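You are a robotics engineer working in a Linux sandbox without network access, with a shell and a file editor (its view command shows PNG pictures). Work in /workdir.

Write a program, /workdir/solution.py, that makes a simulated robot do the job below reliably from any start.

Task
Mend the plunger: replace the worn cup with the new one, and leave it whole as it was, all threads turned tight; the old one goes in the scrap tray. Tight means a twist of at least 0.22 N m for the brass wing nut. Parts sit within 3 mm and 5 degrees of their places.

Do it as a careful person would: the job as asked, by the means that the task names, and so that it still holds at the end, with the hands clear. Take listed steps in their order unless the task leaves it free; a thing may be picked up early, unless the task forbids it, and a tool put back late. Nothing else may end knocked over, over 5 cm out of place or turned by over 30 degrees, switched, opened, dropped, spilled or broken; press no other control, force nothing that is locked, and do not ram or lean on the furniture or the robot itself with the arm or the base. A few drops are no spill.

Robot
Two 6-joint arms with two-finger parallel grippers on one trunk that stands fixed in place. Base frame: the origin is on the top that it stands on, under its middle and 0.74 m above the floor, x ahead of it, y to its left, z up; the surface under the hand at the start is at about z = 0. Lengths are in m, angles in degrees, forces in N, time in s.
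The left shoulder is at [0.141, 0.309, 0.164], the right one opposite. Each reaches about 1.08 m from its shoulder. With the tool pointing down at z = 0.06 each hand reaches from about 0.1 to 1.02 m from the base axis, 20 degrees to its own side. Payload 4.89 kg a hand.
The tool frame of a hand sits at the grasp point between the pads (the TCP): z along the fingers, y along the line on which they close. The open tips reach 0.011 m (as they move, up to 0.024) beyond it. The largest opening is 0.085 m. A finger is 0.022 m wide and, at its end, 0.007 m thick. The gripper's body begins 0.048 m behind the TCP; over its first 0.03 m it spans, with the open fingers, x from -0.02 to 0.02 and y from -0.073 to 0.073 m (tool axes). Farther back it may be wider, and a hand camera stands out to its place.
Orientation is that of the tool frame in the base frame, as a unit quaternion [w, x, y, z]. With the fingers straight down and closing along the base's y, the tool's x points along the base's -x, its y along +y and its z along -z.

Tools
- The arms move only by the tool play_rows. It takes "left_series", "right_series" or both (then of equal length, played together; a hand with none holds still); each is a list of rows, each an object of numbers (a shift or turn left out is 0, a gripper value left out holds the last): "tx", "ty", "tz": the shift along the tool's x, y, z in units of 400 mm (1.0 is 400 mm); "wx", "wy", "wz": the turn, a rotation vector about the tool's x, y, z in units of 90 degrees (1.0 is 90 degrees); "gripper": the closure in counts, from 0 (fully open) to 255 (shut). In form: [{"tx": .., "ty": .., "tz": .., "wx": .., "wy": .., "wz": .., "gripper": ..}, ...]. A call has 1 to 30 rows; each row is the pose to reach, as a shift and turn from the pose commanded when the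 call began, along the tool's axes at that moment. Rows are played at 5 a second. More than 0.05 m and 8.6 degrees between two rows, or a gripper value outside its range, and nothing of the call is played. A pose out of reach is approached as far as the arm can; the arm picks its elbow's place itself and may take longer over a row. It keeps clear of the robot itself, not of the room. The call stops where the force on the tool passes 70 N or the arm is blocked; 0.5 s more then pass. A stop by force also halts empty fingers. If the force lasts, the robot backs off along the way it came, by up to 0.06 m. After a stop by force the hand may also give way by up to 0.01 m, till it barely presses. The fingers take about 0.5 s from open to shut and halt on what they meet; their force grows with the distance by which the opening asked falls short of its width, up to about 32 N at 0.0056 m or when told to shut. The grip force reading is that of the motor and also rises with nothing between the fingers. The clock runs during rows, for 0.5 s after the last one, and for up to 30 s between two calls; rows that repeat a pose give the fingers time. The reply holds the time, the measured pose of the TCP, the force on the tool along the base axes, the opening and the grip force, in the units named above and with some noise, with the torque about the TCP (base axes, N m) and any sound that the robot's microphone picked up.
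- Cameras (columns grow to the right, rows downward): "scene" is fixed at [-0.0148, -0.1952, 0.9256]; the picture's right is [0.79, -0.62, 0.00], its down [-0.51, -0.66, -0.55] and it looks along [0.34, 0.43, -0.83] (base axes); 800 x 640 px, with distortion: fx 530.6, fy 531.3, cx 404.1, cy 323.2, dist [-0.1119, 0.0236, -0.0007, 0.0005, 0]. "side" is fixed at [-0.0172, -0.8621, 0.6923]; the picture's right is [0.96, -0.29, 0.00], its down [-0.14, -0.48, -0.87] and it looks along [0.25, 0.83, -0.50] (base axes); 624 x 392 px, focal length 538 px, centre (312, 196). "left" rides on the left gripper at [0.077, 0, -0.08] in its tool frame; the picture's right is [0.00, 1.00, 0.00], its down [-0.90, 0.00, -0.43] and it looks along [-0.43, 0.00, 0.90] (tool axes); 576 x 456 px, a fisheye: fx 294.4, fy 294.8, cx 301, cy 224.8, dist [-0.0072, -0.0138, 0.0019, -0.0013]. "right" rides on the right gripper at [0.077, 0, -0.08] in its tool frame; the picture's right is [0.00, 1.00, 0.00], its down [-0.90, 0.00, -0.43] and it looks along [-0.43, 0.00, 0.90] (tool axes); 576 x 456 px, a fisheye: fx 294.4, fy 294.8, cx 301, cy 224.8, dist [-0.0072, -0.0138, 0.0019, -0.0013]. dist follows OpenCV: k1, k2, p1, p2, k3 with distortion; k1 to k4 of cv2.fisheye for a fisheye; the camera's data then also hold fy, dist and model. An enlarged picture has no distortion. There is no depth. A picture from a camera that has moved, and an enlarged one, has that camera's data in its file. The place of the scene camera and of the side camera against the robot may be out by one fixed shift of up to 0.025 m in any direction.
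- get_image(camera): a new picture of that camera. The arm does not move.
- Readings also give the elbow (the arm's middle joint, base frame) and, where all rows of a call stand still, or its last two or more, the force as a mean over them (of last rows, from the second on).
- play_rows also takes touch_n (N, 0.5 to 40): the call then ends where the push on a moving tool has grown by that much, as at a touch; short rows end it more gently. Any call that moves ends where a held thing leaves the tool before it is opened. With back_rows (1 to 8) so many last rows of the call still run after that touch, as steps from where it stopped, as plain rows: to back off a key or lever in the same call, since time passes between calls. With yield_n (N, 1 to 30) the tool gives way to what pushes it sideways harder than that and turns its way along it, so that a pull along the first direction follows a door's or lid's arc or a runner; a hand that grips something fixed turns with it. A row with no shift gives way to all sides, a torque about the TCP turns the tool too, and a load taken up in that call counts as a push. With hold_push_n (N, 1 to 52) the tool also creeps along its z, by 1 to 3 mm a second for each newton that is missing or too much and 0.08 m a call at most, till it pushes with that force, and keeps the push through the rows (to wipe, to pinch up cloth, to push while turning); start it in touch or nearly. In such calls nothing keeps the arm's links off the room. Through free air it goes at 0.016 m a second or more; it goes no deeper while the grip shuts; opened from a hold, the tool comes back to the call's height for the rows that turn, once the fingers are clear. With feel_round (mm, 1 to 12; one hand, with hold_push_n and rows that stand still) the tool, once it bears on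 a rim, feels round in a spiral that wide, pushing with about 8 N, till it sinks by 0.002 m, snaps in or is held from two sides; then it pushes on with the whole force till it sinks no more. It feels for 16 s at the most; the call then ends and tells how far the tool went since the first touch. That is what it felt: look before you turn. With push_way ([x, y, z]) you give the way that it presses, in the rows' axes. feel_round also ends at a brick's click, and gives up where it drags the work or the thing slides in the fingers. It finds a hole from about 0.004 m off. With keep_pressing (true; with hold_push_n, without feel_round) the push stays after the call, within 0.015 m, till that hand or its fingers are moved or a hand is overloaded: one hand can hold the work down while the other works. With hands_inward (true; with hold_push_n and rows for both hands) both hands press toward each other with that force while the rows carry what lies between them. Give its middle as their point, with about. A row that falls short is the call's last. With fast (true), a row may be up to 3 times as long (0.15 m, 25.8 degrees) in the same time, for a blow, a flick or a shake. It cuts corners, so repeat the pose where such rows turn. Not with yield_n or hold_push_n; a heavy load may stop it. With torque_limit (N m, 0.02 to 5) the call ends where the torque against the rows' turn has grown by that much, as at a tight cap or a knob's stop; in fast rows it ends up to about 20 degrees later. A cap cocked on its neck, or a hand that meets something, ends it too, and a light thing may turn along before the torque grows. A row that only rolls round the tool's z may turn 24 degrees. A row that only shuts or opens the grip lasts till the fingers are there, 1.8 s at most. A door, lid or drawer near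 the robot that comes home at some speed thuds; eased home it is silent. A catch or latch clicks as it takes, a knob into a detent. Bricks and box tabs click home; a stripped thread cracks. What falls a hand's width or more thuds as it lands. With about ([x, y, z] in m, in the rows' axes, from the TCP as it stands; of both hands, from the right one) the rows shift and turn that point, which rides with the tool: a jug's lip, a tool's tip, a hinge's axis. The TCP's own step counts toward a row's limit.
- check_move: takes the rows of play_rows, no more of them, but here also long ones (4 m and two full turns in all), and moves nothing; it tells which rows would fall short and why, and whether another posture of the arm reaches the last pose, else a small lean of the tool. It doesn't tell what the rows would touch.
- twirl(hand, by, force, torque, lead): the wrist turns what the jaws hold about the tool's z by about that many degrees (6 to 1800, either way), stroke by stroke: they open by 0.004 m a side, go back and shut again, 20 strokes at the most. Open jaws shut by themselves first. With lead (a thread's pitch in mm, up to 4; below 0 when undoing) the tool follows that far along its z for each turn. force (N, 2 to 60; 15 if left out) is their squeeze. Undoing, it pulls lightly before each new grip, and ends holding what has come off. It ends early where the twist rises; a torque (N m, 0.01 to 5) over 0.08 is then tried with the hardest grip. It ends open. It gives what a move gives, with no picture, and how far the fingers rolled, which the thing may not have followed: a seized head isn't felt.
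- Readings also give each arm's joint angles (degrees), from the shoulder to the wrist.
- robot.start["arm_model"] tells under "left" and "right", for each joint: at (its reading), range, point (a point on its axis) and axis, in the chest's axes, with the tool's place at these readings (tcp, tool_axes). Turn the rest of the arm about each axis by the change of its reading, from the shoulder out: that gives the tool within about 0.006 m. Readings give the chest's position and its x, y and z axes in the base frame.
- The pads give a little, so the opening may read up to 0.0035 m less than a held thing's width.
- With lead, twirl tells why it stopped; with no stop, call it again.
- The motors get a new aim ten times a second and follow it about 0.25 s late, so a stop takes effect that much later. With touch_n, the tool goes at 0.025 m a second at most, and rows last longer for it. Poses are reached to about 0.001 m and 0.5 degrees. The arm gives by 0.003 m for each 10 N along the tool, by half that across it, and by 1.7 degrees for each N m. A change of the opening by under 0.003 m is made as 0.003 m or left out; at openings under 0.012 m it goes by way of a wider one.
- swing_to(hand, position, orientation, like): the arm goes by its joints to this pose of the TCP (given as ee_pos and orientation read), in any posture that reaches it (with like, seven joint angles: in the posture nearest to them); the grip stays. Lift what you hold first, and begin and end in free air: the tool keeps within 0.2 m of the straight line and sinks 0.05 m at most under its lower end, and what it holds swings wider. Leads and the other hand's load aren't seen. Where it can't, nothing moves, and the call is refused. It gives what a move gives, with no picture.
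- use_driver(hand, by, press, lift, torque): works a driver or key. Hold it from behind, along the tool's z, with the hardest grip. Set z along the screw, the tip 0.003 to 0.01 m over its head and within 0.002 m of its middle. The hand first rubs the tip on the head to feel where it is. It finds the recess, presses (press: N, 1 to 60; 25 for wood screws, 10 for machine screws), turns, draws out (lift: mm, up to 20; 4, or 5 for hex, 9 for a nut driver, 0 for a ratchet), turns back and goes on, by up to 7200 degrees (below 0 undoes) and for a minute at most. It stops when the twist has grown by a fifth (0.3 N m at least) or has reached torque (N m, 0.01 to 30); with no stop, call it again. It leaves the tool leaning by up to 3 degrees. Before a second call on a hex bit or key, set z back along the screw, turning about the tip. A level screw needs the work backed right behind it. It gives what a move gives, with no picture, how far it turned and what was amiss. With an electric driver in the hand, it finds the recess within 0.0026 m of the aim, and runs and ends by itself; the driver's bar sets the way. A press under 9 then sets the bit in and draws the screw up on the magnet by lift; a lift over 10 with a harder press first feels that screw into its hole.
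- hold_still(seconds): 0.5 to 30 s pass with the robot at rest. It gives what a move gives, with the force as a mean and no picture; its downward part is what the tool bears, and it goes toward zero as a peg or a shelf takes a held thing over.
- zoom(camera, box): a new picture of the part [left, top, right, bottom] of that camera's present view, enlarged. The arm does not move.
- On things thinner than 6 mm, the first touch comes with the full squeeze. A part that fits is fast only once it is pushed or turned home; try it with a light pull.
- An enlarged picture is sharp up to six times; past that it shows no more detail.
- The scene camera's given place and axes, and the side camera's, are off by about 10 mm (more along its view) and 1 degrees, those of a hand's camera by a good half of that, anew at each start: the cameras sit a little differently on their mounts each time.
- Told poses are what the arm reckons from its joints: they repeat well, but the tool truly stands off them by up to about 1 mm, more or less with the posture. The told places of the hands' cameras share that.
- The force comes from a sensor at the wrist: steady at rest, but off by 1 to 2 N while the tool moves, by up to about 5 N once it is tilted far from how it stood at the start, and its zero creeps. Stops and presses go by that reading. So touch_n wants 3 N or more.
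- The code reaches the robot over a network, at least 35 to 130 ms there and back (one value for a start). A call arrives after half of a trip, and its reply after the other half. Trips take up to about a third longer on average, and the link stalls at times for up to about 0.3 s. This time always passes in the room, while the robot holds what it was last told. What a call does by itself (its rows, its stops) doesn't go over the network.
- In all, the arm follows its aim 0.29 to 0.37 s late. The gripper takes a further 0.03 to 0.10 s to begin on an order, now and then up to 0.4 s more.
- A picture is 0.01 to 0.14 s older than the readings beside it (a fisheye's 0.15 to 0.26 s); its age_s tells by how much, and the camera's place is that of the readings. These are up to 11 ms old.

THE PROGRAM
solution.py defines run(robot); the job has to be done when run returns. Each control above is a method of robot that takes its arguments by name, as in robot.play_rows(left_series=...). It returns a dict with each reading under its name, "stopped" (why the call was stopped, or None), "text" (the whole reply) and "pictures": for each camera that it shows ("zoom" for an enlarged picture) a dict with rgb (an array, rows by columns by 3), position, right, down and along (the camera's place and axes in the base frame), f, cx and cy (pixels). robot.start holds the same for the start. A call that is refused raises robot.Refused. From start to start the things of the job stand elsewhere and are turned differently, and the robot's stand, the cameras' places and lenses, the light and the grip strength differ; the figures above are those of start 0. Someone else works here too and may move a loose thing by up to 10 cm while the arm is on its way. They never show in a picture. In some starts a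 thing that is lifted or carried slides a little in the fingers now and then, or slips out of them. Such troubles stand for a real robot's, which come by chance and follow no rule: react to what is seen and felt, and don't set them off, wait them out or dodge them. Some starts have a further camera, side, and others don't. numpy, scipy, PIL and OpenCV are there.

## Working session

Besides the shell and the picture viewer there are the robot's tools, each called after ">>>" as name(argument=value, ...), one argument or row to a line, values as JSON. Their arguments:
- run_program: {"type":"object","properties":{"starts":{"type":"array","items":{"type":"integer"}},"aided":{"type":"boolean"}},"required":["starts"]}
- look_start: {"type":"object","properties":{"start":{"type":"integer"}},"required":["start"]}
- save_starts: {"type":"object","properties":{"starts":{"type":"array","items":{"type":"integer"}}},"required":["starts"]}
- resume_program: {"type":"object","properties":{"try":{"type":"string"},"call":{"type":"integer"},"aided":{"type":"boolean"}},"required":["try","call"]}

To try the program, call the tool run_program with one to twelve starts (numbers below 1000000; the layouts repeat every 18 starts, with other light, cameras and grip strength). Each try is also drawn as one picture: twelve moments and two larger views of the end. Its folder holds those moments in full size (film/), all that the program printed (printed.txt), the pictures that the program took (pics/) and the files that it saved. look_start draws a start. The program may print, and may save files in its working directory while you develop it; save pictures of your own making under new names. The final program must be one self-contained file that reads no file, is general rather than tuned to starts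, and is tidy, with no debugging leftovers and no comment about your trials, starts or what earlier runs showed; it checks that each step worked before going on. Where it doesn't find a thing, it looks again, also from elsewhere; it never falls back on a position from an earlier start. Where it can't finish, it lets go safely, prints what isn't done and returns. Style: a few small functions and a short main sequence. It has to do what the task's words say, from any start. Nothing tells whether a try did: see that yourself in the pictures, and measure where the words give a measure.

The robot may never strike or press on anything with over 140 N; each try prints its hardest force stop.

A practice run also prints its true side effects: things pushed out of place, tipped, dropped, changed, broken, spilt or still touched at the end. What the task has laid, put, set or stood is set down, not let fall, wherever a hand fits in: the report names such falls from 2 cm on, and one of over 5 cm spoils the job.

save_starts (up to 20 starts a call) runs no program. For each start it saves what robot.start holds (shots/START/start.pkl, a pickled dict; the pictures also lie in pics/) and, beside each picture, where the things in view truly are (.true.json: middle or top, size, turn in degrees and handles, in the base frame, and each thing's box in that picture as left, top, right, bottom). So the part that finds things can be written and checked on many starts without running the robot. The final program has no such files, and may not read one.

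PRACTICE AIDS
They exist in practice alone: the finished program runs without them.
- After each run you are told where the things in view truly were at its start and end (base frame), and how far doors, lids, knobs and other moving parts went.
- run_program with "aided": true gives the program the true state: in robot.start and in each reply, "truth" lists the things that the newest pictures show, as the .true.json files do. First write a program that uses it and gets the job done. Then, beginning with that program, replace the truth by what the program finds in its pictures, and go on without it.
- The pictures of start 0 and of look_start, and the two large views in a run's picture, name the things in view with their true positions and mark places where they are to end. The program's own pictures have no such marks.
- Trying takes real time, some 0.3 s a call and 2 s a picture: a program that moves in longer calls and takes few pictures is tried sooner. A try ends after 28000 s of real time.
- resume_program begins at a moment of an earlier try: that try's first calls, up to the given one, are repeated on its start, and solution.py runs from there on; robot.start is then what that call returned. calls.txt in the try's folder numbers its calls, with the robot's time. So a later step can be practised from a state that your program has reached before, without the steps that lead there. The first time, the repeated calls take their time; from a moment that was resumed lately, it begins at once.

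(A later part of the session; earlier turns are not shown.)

View /tmp/m.png

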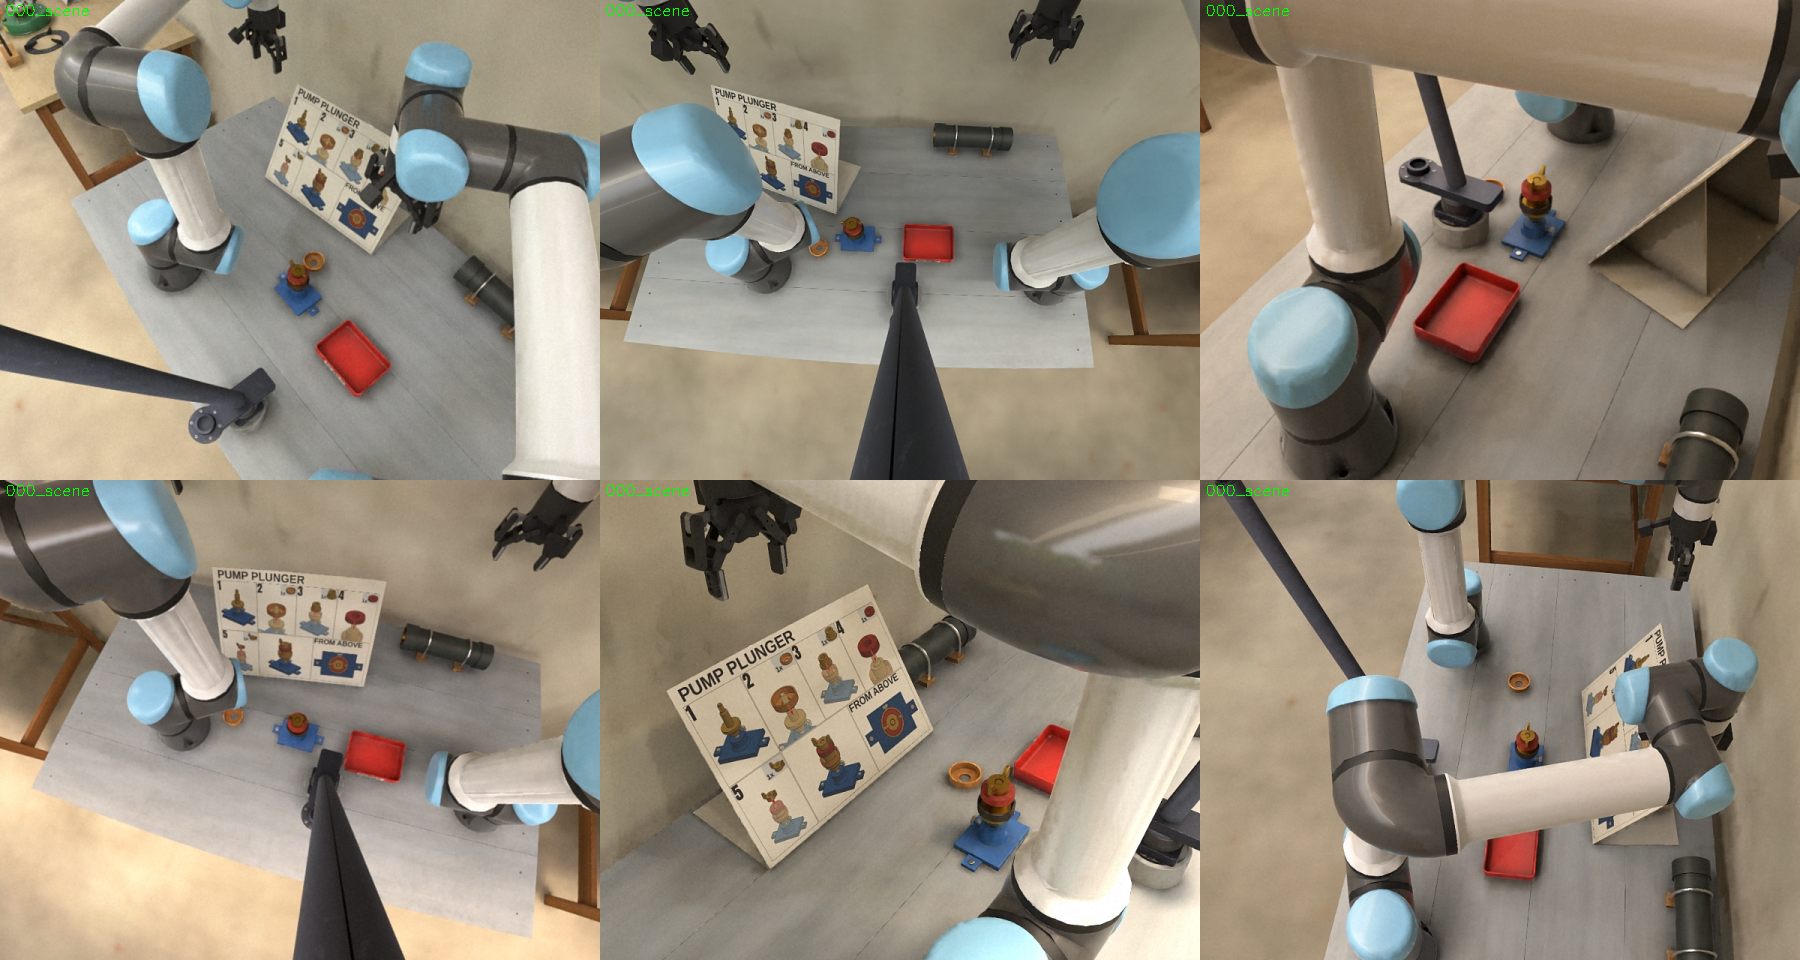

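```bash
cd /workdir; cat -n dev/core.py | sed -n 1,500p
```

```text
     1	"""Mend the pump plunger: take it apart, scrap the worn cup and build it up with the new one.
     2	
     3	The right arm does the work and looks with its hand camera; the left arm is parked aside.
     4	Lengths are in m, angles in degrees. A pose is (x, y, z, yaw, lean): the TCP, the heading of
     5	the tool's x and the lean about its y. A part's foot is the middle of its underside.
     6	"""
     7	from collections import namedtuple
     8	from itertools import chain, combinations, product
     9	
    10	import cv2
    11	import numpy as np
    12	from scipy.optimize import least_squares, minimize
    13	from scipy.spatial import ConvexHull, cKDTree
    14	from scipy.spatial.transform import Rotation
    15	
    16	# edges: circles seen from above, as (radius, height over the foot); width: between the jaws;
    17	# shut: the opening asked to hold it; tips: the fingertips over the foot; seat: the height of
    18	# its foot on the stem; oval: the share by which it is squashed.
    19	Part = namedtuple("Part", "name colour edges radius height width shut tips seat oval", defaults=[0])
    20	WORN_CUP = Part("worn cup", "dark", ((0.0285, 0.017), (0.01025, 0.004), (0.02545, 0.017)),
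    21	                radius=0.0285, height=0.017, width=0.057, shut=0.05, tips=0.0022, seat=0.066)
    22	NEW_CUP = WORN_CUP._replace(name="new cup", colour="tan")
    23	FOLLOWER = Part("follower", "brass", ((0.017, 0.028), (0.01025, 0.028), (0.0225, 0.0065)),
    24	                radius=0.0225, height=0.028, width=0.034, shut=0, tips=0.014, seat=0.07)
    25	RING = Part("valve ring", "red", ((0.025, 0.012), (0.01025, 0.012)),
    26	            radius=0.025, height=0.012, width=0.05, shut=0.045, tips=0.0017, seat=0.098)
    27	NUT = Part("wing nut", "brass", ((0.016, 0.014), (0.0065, 0.014)),
    28	           radius=0.027, height=0.026, width=0.03, shut=0, tips=0.003, seat=0.11)
    29	PARTS = WORN_CUP, NEW_CUP, FOLLOWER, RING, NUT
    30	HELD_RING = RING._replace(oval=0.03)
    31	NUT_ON_STEM = NUT._replace(edges=NUT.edges + ((0.0052, 0.014), (0.025, 0)))
    32	
    33	STEM_TOP, PITCH = 0.124, 0.00175
    34	TIGHT = 0.35  # N m: the 0.22 that is asked for, and a margin for the sensor
    35	WING_RIDGE = (0.019, 0.017), (0.021, 0.019), (0.023, 0.021), (0.025, 0.024)  # radius, height
    36	WING_ASKEW = 22.5  # the jaws meet flats of the nut's hub at this angle to its wings
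    37	TUMBLED_MIDDLE = 0.019  # about so high is the middle of a part that lies on its side
    38	TRAY_SIZE, TRAY_RIM, TRAY_FLOOR = np.array([0.11, 0.15]), 0.03, 0.004
    39	LEAFLET_WIDTH, LEAFLET_HEIGHT, LEAFLET_SLOPE = 0.42, 0.265, np.tan(np.radians(30))
    40	HUES = {"red": (-20, 14), "tan": (14, 36), "brass": (34, 62), "blue": (195, 245)}
    41	
    42	TRAVEL, HIGH = 0.2, 0.32  # the hand and its load pass over the plunger, and over the leaflet
    43	YAWS, LEANS = np.arange(105, 376, 15), (0, 15, -15, 30, -30, 45)
    44	TIPPINGS = (-35, 55), (50, -35), (-15, 55), (20, -35), (0, 55)  # leans to grip and to set down
    45	LOOKOUTS = np.array([(0.19, -0.04, 0.36, 180, 0), (0.19, 0.08, 0.36, 180, 0),
    46	                     (0.19, 0.20, 0.36, 180, 0), (0.16, 0.18, 0.33, 330, 0),
    47	                     (0.22, -0.08, 0.33, 330, 0), (0.34, -0.05, 0.38, 220, 0)])
    48	# Boxes round the shut tips, fingers, body, flange and camera: middle and half size, in tool axes.
    49	HAND = np.array([[(0, 0, 0.0035), (0.011, 0.008, 0.0185)],
    50	                 [(0, 0, -0.024), (0.014, 0.022, 0.016)],
    51	                 [(0, 0, -0.0575), (0.02, 0.073, 0.0225)],
    52	                 [(0, 0, -0.1625), (0.04, 0.06, 0.0875)],
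    53	                 [(0.0675, 0, -0.0875), (0.0375, 0.025, 0.0275)]])
    54	UP, FLAT, NOTHING = np.array([0, 0, 1.0]), np.array([1, 1, 0.0]), np.zeros((0, 3))
    55	
    56	
    57	class Setback(Exception):
    58	    """A step went wrong and may be tried again. met: where the hand met something unseen."""
    59	
    60	    def __init__(self, what, met=NOTHING):
    61	        super().__init__(what)
    62	        self.met = met
    63	
    64	
    65	def apart(a, b):
    66	    """The distance between places, as seen from above."""
    67	    return np.linalg.norm(np.array(a)[..., :2] - np.array(b)[..., :2], axis=-1)
    68	
    69	
    70	def circle(radius, height, count=48):
    71	    angles = np.linspace(0, 2 * np.pi, count, endpoint=False)
    72	    return np.column_stack([radius * np.cos(angles), radius * np.sin(angles), [height] * count])
    73	
    74	
    75	# ------------------------------------------------------------------------------------- moving
    76	
    77	def tool_axes(yaw, lean=0):
    78	    return Rotation.from_euler("ZXY", [yaw, 180, lean], degrees=True).as_matrix()
    79	
    80	
    81	def heading_of(way):
    82	    return np.degrees(np.arctan2(way[1], way[0]))
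    83	
    84	
    85	def between(start, goal, step, turn):
    86	    """Evenly spaced poses from start to goal, at most step and turn apart."""
    87	    change = goal - start
    88	    count = int(np.ceil(max(np.linalg.norm(change[:3]) / step, np.hypot(*change[3:]) / turn, 1)))
    89	    return [start + change * (k + 1) / count for k in range(count)]
    90	
    91	
    92	class Arm:
    93	    """An arm with its last readings, the pose that it was last told and the part that it holds."""
    94	
    95	    def __init__(self, robot, side):
    96	        self.robot, self.side = robot, side
    97	        self.base = np.array(robot.start["arm_model"][side]["point"][0][:2])
    98	        self.pose = np.array([0, 0, 0, 180, 0.0])
    99	        self.held, self.load, self.hang, self.asked_gap = None, np.zeros(3), 0, 0
   100	        self.read(robot.start)
   101	        self.start_from_here()
   102	
   103	    def read(self, reply):
   104	        self.position, self.torque, self.joints, self.gap, turn = (
   105	            np.array(reply[f"{self.side}_{key}"])
   106	            for key in ("ee_pos", "ft_torque", "joint angles", "gripper_width", "orientation"))
   107	        self.axes = Rotation.from_quat(np.roll(turn, -1)).as_matrix()
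   108	
   109	    def start_from_here(self):
   110	        """After a stop, rows count from where the tool stands."""
   111	        yaw = heading_of(self.axes[:, 1]) + 90
   112	        yaw += 360 * round((self.pose[3] - yaw) / 360)
   113	        lean = 5 * round(np.degrees(np.arcsin(self.axes[2, 0])) / 5)
   114	        self.pose, self.told_axes = np.array([*self.position, yaw, lean]), self.axes
   115	
   116	    @property
   117	    def foot(self):
   118	        """The foot of the part that was last gripped: hang under the tool's point load."""
   119	        return self.position + self.axes @ self.load - UP * self.hang
   120	
   121	    @foot.setter
   122	    def foot(self, place):
   123	        self.load, self.hang = (place - self.position) @ self.axes, 0
   124	
   125	    def rows(self, poses):
   126	        rows, turn = [], np.zeros(3)
   127	        for pose in poses:
   128	            shift = (pose[:3] - self.pose[:3]) @ self.told_axes / 0.4
   129	            short = Rotation.from_matrix(self.told_axes.T @ tool_axes(*pose[3:])).as_rotvec(True)
   130	            long = short * (1 - 360 / max(np.linalg.norm(short), 1e-9))
   131	            turn = short if np.linalg.norm(short - turn) <= np.linalg.norm(long - turn) else long
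   132	            numbers = np.concatenate([shift, turn / 90]).tolist()
   133	            rows.append(dict(zip(("tx", "ty", "tz", "wx", "wy", "wz"), numbers)))
   134	        return rows
   135	
   136	    def play(self, rows, goal, **options):
   137	        """Play rows that end at goal. Returns whether they were cut short."""
   138	        reply = self.robot.play_rows(**{f"{self.side}_series": rows}, **options)
   139	        halted = bool(reply["stopped"]) or "out of reach" in reply["text"]
   140	        self.read(reply)
   141	        if halted:
   142	            self.pose = (self.pose + goal) / 2
   143	            self.start_from_here()
   144	        else:
   145	            self.pose, self.told_axes = goal, tool_axes(*goal[3:])
   146	        if self.held and (self.gap < self.asked_gap + 0.001 or "left the tool" in reply["text"]):
   147	            part, self.held = self.held, None
   148	            raise Setback(f"the {part.name} slipped out of the fingers")
   149	        return halted
   150	
   151	    def play_poses(self, poses, most, **options):
   152	        stretches = (poses[first:first + most] for first in range(0, len(poses), most))
   153	        return any(self.play(self.rows(some), some[-1], **options) for some in stretches)
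   154	
   155	    def move(self, goal):
   156	        """Go straight through free air and come to rest."""
   157	        poses = between(self.pose, np.array(goal, float), 0.045, 8)
   158	        if self.play_poses(poses + poses[-1:] * 2, 20):
   159	            raise Setback("the arm was held up on its way")
   160	
   161	    def shift(self, by):
   162	        self.move(self.pose + [*by, 0, 0])
   163	
   164	    def rise(self, z=TRAVEL):
   165	        if self.pose[2] < z - 0.001:
   166	            self.shift(UP * (z - self.pose[2]))
   167	
   168	    def feel(self, by, touch=4):
   169	        """Go slowly by that shift. Returns whether a touch ended the move."""
   170	        poses = between(self.pose, self.pose + [*by, 0, 0], 0.005, 8)
   171	        return self.play_poses(poses, 30, touch_n=touch)
   172	
   173	    def roll(self, by, lead=0, rate=22.5, **options):
   174	        """Turn an upright tool, rising by lead in a full turn. Returns whether it was stopped."""
   175	        count, rise = int(np.ceil(abs(by) / rate)), lead * by / 360
   176	        rows = [dict(wz=-by * k / count / 90, tz=-rise * k / count / 0.4)
   177	                for k in range(1, count + 1)]
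   178	        return self.play(rows, self.pose + [0, 0, rise, by, 0], **options)
   179	
   180	    def grip(self, gap):
   181	        self.asked_gap = gap
   182	        row = dict(self.rows([self.pose])[0], gripper=255 * (1 - gap / 0.085))
   183	        return self.play([row], self.pose)
   184	
   185	    def release(self, gap):
   186	        self.held = None
   187	        self.grip(gap)
   188	
   189	    def route(self, goal, height, least_x, cramped):
   190	        """Corners of a way to goal: up, across and down.
   191	
   192	        The hand turns at the end that has more room, or with cramped at the other one.
   193	        """
   194	        corners = np.array([self.pose] * 3 + [goal] * 3, float)
   195	        corners[:-1, 2] = max(height, self.pose[2], goal[2])
   196	        corners[1:4, 0] = np.maximum(corners[1:4, 0], least_x)
   197	        first, last = (apart(corners[k], [(0, 0), self.base * [1, -1]]).min() for k in (1, 3))
   198	        turning = slice(3, 5) if (first >= last) != cramped else slice(0, 3)
   199	        corners[2, turning] = corners[3, turning]
   200	        return corners
   201	
   202	    def poses_along(self, corners, step, turn):
   203	        legs = zip([self.pose, *corners], corners)
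   204	        return [pose for start, end in legs for pose in between(start, end, step, turn)]
   205	
   206	    def reaches(self, corners):
   207	        rows = self.rows(self.poses_along(corners, 0.5, 45))
   208	        reply = self.robot.check_move(**{f"{self.side}_series": rows})
   209	        return "every row is in reach" in reply["text"]
   210	
   211	    def keeps_off(self, corners, obstacles):
   212	        """Whether a route passes the points by 0.01, or at least as widely as at its ends."""
   213	        poses = self.poses_along(corners, 0.03, 15)
   214	        rooms = [self.clearance(pose, self.gap, obstacles) for pose in poses]
   215	        return min(rooms) > min(0.01, rooms[0] - 0.001, rooms[-1] - 0.001)
   216	
   217	    def follow(self, corners):
   218	        for corner in corners:
   219	            if abs(corner[3] - self.pose[3]) > 20 and corner[4] == self.pose[4] == 0:
   220	                self.roll(corner[3] - self.pose[3])
   221	            if np.abs(corner - self.pose).max() > 0.0005:
   222	                self.move(corner)
   223	
   224	    def wrist(self, pose):
   225	        """The middles of the wrist's housings at a pose."""
   226	        along = tool_axes(*pose[3:])[:, 2]
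   227	        middle = pose[:3] - 0.242 * along
   228	        aside = np.degrees(np.arcsin(min(1, 0.134 / apart(middle, self.base))))
   229	        right = tool_axes(heading_of(middle[:2] - self.base) - aside)[:, 1]
   230	        out = np.cross(right, along)
   231	        joint = middle - 0.1 * out / np.linalg.norm(out)
   232	        return np.array([middle, joint, joint + 0.065 * right, joint + 0.13 * right])
   233	
   234	    def clearance(self, pose, gap, obstacles):
   235	        """How far hand and wrist keep off points and the wrist off the table; below 0 they meet."""
   236	        points = (obstacles[:, None] - pose[:3]) @ tool_axes(*pose[3:])
   237	        outside = np.abs(points - HAND[:, 0]) - HAND[:, 1]
   238	        outside[:, :2, 1] -= gap / 2
   239	        wrist = self.wrist(pose)
   240	        to_wrist = np.linalg.norm(obstacles[:, None] - wrist, axis=2) - 0.06
   241	        return np.hstack([outside.max(2), to_wrist]).min(initial=wrist[:, 2].min() - 0.07)
   242	
   243	
   244	# ------------------------------------------------------------------------------------- seeing
   245	
   246	Blob = namedtuple("Blob", "middle area points")
   247	
   248	
   249	def sample(image, pixels):
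   250	    values = cv2.remap(image, np.float32(pixels), None, cv2.INTER_LINEAR)
   251	    return values.reshape(*pixels.shape[:2], -1)
   252	
   253	
   254	def table_grey(picture):
   255	    rgb = picture["rgb"].reshape(-1, 3) + 8.0
   256	    return np.median(rgb[rgb.min(1) > 70], axis=0)
   257	
   258	
   259	class View:
   260	    """A picture and its camera.
   261	
   262	    mount: the camera's true shift and turn from its told place; grey: the table's colour in it.
   263	    """
   264	
   265	    def __init__(self, picture, mount, grey=None):
   266	        told = np.column_stack([picture[key] for key in ("right", "down", "along")])
   267	        self.picture, self.grey = picture, grey
   268	        self.axes = told @ Rotation.from_rotvec(mount[3:]).as_matrix()
   269	        self.place = picture["position"] + told @ mount[:3]
   270	        self.focal = np.array([picture["f"], picture.get("fy", picture["f"])])
   271	        self.centre = np.array([picture["cx"], picture["cy"]])
   272	        self.fisheye = [*picture["dist"][::-1], 1] if picture.get("model") == "fisheye" else None
   273	
   274	    def pixels(self, points):
   275	        seen = (points - self.place) @ self.axes
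   276	        if self.fisheye is None:
   277	            return seen[..., :2] / seen[..., 2:] * self.focal + self.centre
   278	        off = np.linalg.norm(seen[..., :2], axis=-1, keepdims=True) + 1e-9
   279	        angle = np.minimum(np.arctan2(off, seen[..., 2:]), 1.5)
   280	        bent = angle * np.polyval(self.fisheye, angle ** 2)
   281	        return seen[..., :2] / off * bent * self.focal + self.centre
   282	
   283	    def rays(self, pixels):
   284	        """Directions in which pixels of the fisheye look."""
   285	        flat = (np.reshape(pixels, (-1, 2)) - self.centre) / self.focal
   286	        angle = off = np.linalg.norm(flat, axis=1, keepdims=True) + 1e-9
   287	        for _ in range(6):
   288	            angle = off / np.polyval(self.fisheye, angle ** 2)
   289	        return np.hstack([flat / off * np.sin(angle), np.cos(angle)]) @ self.axes.T
   290	
   291	    def shows(self, colour, points):
   292	        """For a grid of points, how far the picture has that colour at each (0 to 1)."""
   293	        rgb = (cv2.GaussianBlur(np.float32(self.picture["rgb"]), (0, 0), 0.8) + 8) / self.grey
   294	        hue, saturation, value = cv2.split(cv2.cvtColor(np.float32(rgb), cv2.COLOR_RGB2HSV))
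   295	        if colour == "dark":
   296	            mask = (value < 0.6) & (saturation < 0.4)
   297	        else:
   298	            low, high = HUES[colour]
   299	            mask = ((hue - low) % 360 < high - low) & (saturation > 0.35)
   300	        return sample(np.float32(mask), self.pixels(points))[..., 0]
   301	
   302	    def blobs(self, colour, z, where=lambda places: True, cell=0.002):
   303	        """Patches of a colour, as they would lie over the table at height z."""
   304	        x, y = np.mgrid[-0.16:0.6:cell, -0.4:0.5:cell]
   305	        plane = np.dstack([x, y, np.full_like(x, z)])
   306	        found = np.uint8((self.shows(colour, plane) > 0.5) & where(plane))
   307	        for operation, size in ((cv2.MORPH_OPEN, 3), (cv2.MORPH_CLOSE, 5)):
   308	            found = cv2.morphologyEx(found, operation, np.ones((size, size), np.uint8))
   309	        count, labels = cv2.connectedComponents(found)
   310	        patches = (plane[labels == k] for k in range(1, count))
   311	        return [Blob(p.mean(0), len(p) * cell ** 2, p) for p in patches if len(p) > 40]
   312	
   313	
   314	def edge_meter(view, part, blur):
   315	    """Gives a function that tells, for feet of the part, how clearly each edge point shows."""
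   316	    smooth = cv2.GaussianBlur(np.log(np.float32(view.picture["rgb"]) + 30), (0, 0), blur)
   317	    slopes = np.array([cv2.Sobel(smooth, -1, 1, 0), cv2.Sobel(smooth, -1, 0, 1)])
   318	    slopes /= 2.5 * np.median(np.sqrt((slopes ** 2).sum((0, 3))))
   319	    points = np.vstack([circle(*edge) for edge in part.edges])
   320	    points -= part.oval * np.outer(points @ view.axes[:, 0], view.axes[:, 0])
   321	    onward = points + 0.01 * np.cross(UP, points)
   322	
   323	    def meter(feet):
   324	        pixels = view.pixels(feet[:, None] + points)
   325	        way = view.pixels(feet[:, None] + onward) - pixels
   326	        way /= np.linalg.norm(way, axis=2, keepdims=True)
   327	        du, dv = sample(slopes[0], pixels), sample(slopes[1], pixels)
   328	        across = ((du * way[..., 1:] - dv * way[..., :1]) ** 2).sum(2)
   329	        along = ((du * way[..., :1] + dv * way[..., 1:]) ** 2).sum(2)
   330	        return np.log((1 + across) / (1 + 4 * along))
   331	    return meter
   332	
   333	
   334	def fit_edges(view, part, guess, reach, depth):
   335	    """The foot of the upright part within reach and depth of guess; None if it doesn't show."""
   336	    ray = (guess - view.place) / (guess - view.place)[2]
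   337	    aside, deeper = np.arange(-reach, reach, 0.0008), np.arange(-depth, depth + 1e-6, 0.003)
   338	    feet = np.array([guess + (x, y, 0) + d * ray for x, y, d in product(aside, aside, deeper)])
   339	    rough, fine = edge_meter(view, part, 2.5), edge_meter(view, part, 1.3)
   340	    scores = np.concatenate([rough(some).mean(1) for some in np.array_split(feet, 20)])
   341	    simplex = feet[scores.argmax()] + np.vstack([np.zeros(3), 0.0005 * np.eye(3)])
   342	    foot = minimize(lambda foot: -fine(foot[None]).mean(), simplex[0], method="Nelder-Mead",
   343	                    options=dict(initial_simplex=simplex, xatol=1e-5, fatol=1e-3)).x
   344	    shown = (fine(foot[None]) > 1).reshape(len(part.edges), -1).mean(1)
   345	    return foot if shown.min() > 0.22 and shown.mean() > 0.52 else None
   346	
   347	
   348	def wing_heading(view, foot):
   349	    """The direction of the nut's wings."""
   350	    wings = np.stack([circle(side * r, z, 180) for side in (1, -1) for r, z in WING_RIDGE], axis=1)
   351	    brass = view.shows("brass", foot + wings).mean(1)
   352	    headings = 2 * np.flatnonzero(brass > brass.max() - 0.15)
   353	    return np.angle(np.exp(2j * np.radians(headings)).sum(), deg=True) / 2
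   354	
   355	
   356	def top_heading(view, part, middle):
   357	    """The direction from foot to top of a part that lies on its side."""
   358	    wings = [circle(*point, 2) for point in 3 * WING_RIDGE if part is NUT]
   359	    outline = np.vstack([circle(*edge, 12) for edge in part.edges] + wings) - UP * part.height / 2
   360	    turns = Rotation.from_euler("ZYZ", [(way, 90, 90) for way in range(0, 360, 5)], degrees=True)
   361	    return 5 * view.shows(part.colour, middle + [t.apply(outline) for t in turns]).mean(1).argmax()
   362	
   363	
   364	def solve_mount(sights):
   365	    """The camera's mount and the nut's foot, from sights (picture, foot in the camera's axes)."""
   366	    def misfit(unknown):
   367	        errors = [unknown[:3] / 0.008, unknown[3:6] / 0.01]
   368	        for picture, seen in sights:
   369	            view = View(picture, unknown[:6])
   370	            error = ([*unknown[6:], NUT.seat] - view.place) @ view.axes - seen
   371	            errors.append((error - 0.7 * seen * (error @ seen) / (seen @ seen)) / 0.0002)
   372	        return np.concatenate(errors)
   373	    found = least_squares(misfit, np.zeros(8), x_scale=0.01, loss="soft_l1").x
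   374	    return found[:6], np.array([*found[6:], NUT.seat])
   375	
   376	
   377	def raised_points(views):
   378	    """Points above the table, triangulated from features that two views share."""
   379	    sift = cv2.SIFT_create(contrastThreshold=0.02)
   380	    seen = [(view, *sift.detectAndCompute(np.ascontiguousarray(view.picture["rgb"]), None))
   381	            for view in views]
   382	    points = [NOTHING]
   383	    for (a, keys_a, marks_a), (b, keys_b, marks_b) in combinations(seen, 2):
   384	        pairs = [m for m, n in cv2.BFMatcher().knnMatch(marks_a, marks_b, k=2)
   385	                 if m.distance < 0.8 * n.distance]
   386	        rays_a = a.rays([keys_a[m.queryIdx].pt for m in pairs])
   387	        rays_b = b.rays([keys_b[m.trainIdx].pt for m in pairs])
   388	        across, baseline = np.cross(rays_a, rays_b), b.place - a.place
   389	        sine = np.linalg.norm(across, axis=1) + 1e-9
   390	        far = (np.cross(baseline, rays_b) * across).sum(1) / sine ** 2
   391	        good = (sine > 0.1) & (np.abs(across @ baseline) / sine < 0.004)
   392	        points.append((a.place + rays_a * far[:, None])[good])
   393	    points = np.vstack(points)
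   394	    return points[(points[:, 2] > 0.015) & (points[:, 2] < LEAFLET_HEIGHT)]
   395	
   396	
   397	def find_leaflet(views):
   398	    """Points all over the leaflet's sloping face; none if it isn't seen."""
   399	    points, best = raised_points(views), (20, None, None, None)
   400	    for heading in range(-80, 81):
   401	        back, side = tool_axes(heading).T[:2]
   402	        lower_edge = points @ back - points[:, 2] * LEAFLET_SLOPE
   403	        for on in np.abs(lower_edge - lower_edge[::5, None]) < 0.005:
   404	            if on.sum() > best[0]:
   405	                best = on.sum(), heading, lower_edge[on].mean(), points[on] @ side
   406	    _, heading, edge, spread = best
   407	    if heading is None:
   408	        return NOTHING
   409	    back, side = tool_axes(heading).T[:2]
   410	    first, last = np.percentile(spread, [2, 98])
   411	    ends = min(first, last - LEAFLET_WIDTH), max(last, first + LEAFLET_WIDTH)
   412	    return np.array([(edge + z * LEAFLET_SLOPE) * back + s * side + z * UP
   413	                     for s in np.arange(*ends, 0.01) for z in np.arange(0, LEAFLET_HEIGHT, 0.01)])
   414	
   415	
   416	class Eye:
   417	    """The hand camera of an arm, with the last view that it took."""
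   418	
   419	    def __init__(self, arm):
   420	        self.arm, self.mount = arm, np.zeros(6)
   421	        self.first = arm.robot.start["pictures"][arm.side], arm.position, arm.axes
   422	        self.view = View(self.first[0], self.mount, table_grey(self.first[0]))
   423	
   424	    def wide(self):
   425	        picture = self.arm.robot.get_image(camera=self.arm.side)["pictures"][self.arm.side]
   426	        self.view = View(picture, self.mount, table_grey(picture))
   427	        return self.view
   428	
   429	    def box_round(self, points):
   430	        """The box round points in the camera's present view; None if much of it is cut off."""
   431	        picture, position, axes = self.first
   432	        in_hand = (points - self.arm.position) @ self.arm.axes
   433	        pixels = View(picture, self.mount).pixels(position + in_hand @ axes.T)
   434	        box = np.clip([pixels.min(0), pixels.max(0)], 0, picture["rgb"].shape[1::-1]).astype(int)
   435	        return box.ravel().tolist() if (box[1] - box[0] > 0.6 * np.ptp(pixels, 0)).all() else None
   436	
   437	    def locate(self, part, guess, reach=0.012, depth=0.012):
   438	        """Look closely at the part. Returns its foot, or None if it doesn't stand there."""
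   439	        box = self.box_round(guess + circle(part.radius + reach + 0.008, part.height / 2))
   440	        if box is None:
   441	            return None
   442	        picture = self.arm.robot.zoom(camera=self.arm.side, box=box)["pictures"]["zoom"]
   443	        self.view = View(picture, self.mount, self.view.grey)
   444	        return fit_edges(self.view, part, guess, reach, depth)
   445	
   446	
   447	# -------------------------------------------------------------------------- what stands where
   448	
   449	class Bench:
   450	    """The arms, and what has been seen of the things on the table."""
   451	
   452	    def __init__(self, robot):
   453	        self.arm, self.idle_arm = Arm(robot, "right"), Arm(robot, "left")
   454	        self.eye = Eye(self.arm)
   455	        self.stem = self.tray = None
   456	        self.leaflet = self.stand = self.tray_rim = self.met = NOTHING
   457	        self.lying = {}  # the feet of the parts that are neither on the stem nor in the hand
   458	        self.tried = []  # places where the part that is wanted could not be taken
   459	
   460	    def column(self, radius):
   461	        """Points round the plunger, once it has been found. Above its parts it is slim."""
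   462	        if self.stem is None:
   463	            return NOTHING
   464	        top = max(0.066 if part in self.lying else part.seat + part.height for part in PARTS)
   465	        return self.stem + np.vstack([circle(radius if z < top + 0.015 else 0.01, z, 16)
   466	                                      for z in np.arange(0.03, 0.14, 0.015)])
   467	
   468	    def low_things(self, part):
   469	        """Points on the stand, the tray, what the hand has met and all parts but that one."""
   470	        parts = [foot + circle(other.radius, z, 16) for other, foot in self.lying.items()
   471	                 for z in (0.005, other.height) if other is not part]
   472	        return np.vstack([self.stand, self.tray_rim, self.met, *parts])
   473	
   474	    def travel(self, goal, above=0):
   475	        """Go to so far above goal, straight or out round the mast. Returns whether it could."""
   476	        for cramped, least_x in product((False, True), (-1, 0.2)):
   477	            routes = (self.arm.route(goal, z, least_x, cramped) for z in (TRAVEL, HIGH))
   478	            corners = next((way for way in routes if self.arm.keeps_off(way, self.leaflet)), None)
   479	            if corners is not None and self.arm.reaches(corners):
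   480	                corners[-1, 2] += above
   481	                self.arm.follow(corners)
   482	                return True
   483	        return False
   484	
   485	    def go_to_best(self, poses, part, above=0, brush=False):
   486	        """Go above the roomiest, most upright and nearest pose in reach; return it, or None.
   487	
   488	        With brush, and for want of better, the pose may be one that touches low things.
   489	        """
   490	        arm, tall = self.arm, self.leaflet
   491	        if apart(poses[0], self.stem) > 0.03:
   492	            tall = np.vstack([tall, self.column(WORN_CUP.radius)])
   493	        to_tall, to_low = (np.array([arm.clearance(pose, open_gap(part), things) for pose in poses])
   494	                           for things in (tall, self.low_things(part)))
   495	        rooms = np.minimum(to_tall, to_low)
   496	        costs = np.interp(rooms, (-0.02, 0.004, 0.02), (500, 16, 0))
   497	        costs += [abs(pose[4]) + abs(pose[3] - arm.pose[3]) / 50 for pose in poses]
   498	        roomy = (poses[k] for k in costs.argsort() if (to_tall if brush else rooms)[k] > 0.002)
   499	        return next((pose for pose in roomy if self.travel(pose, above)), None)
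   500	
```

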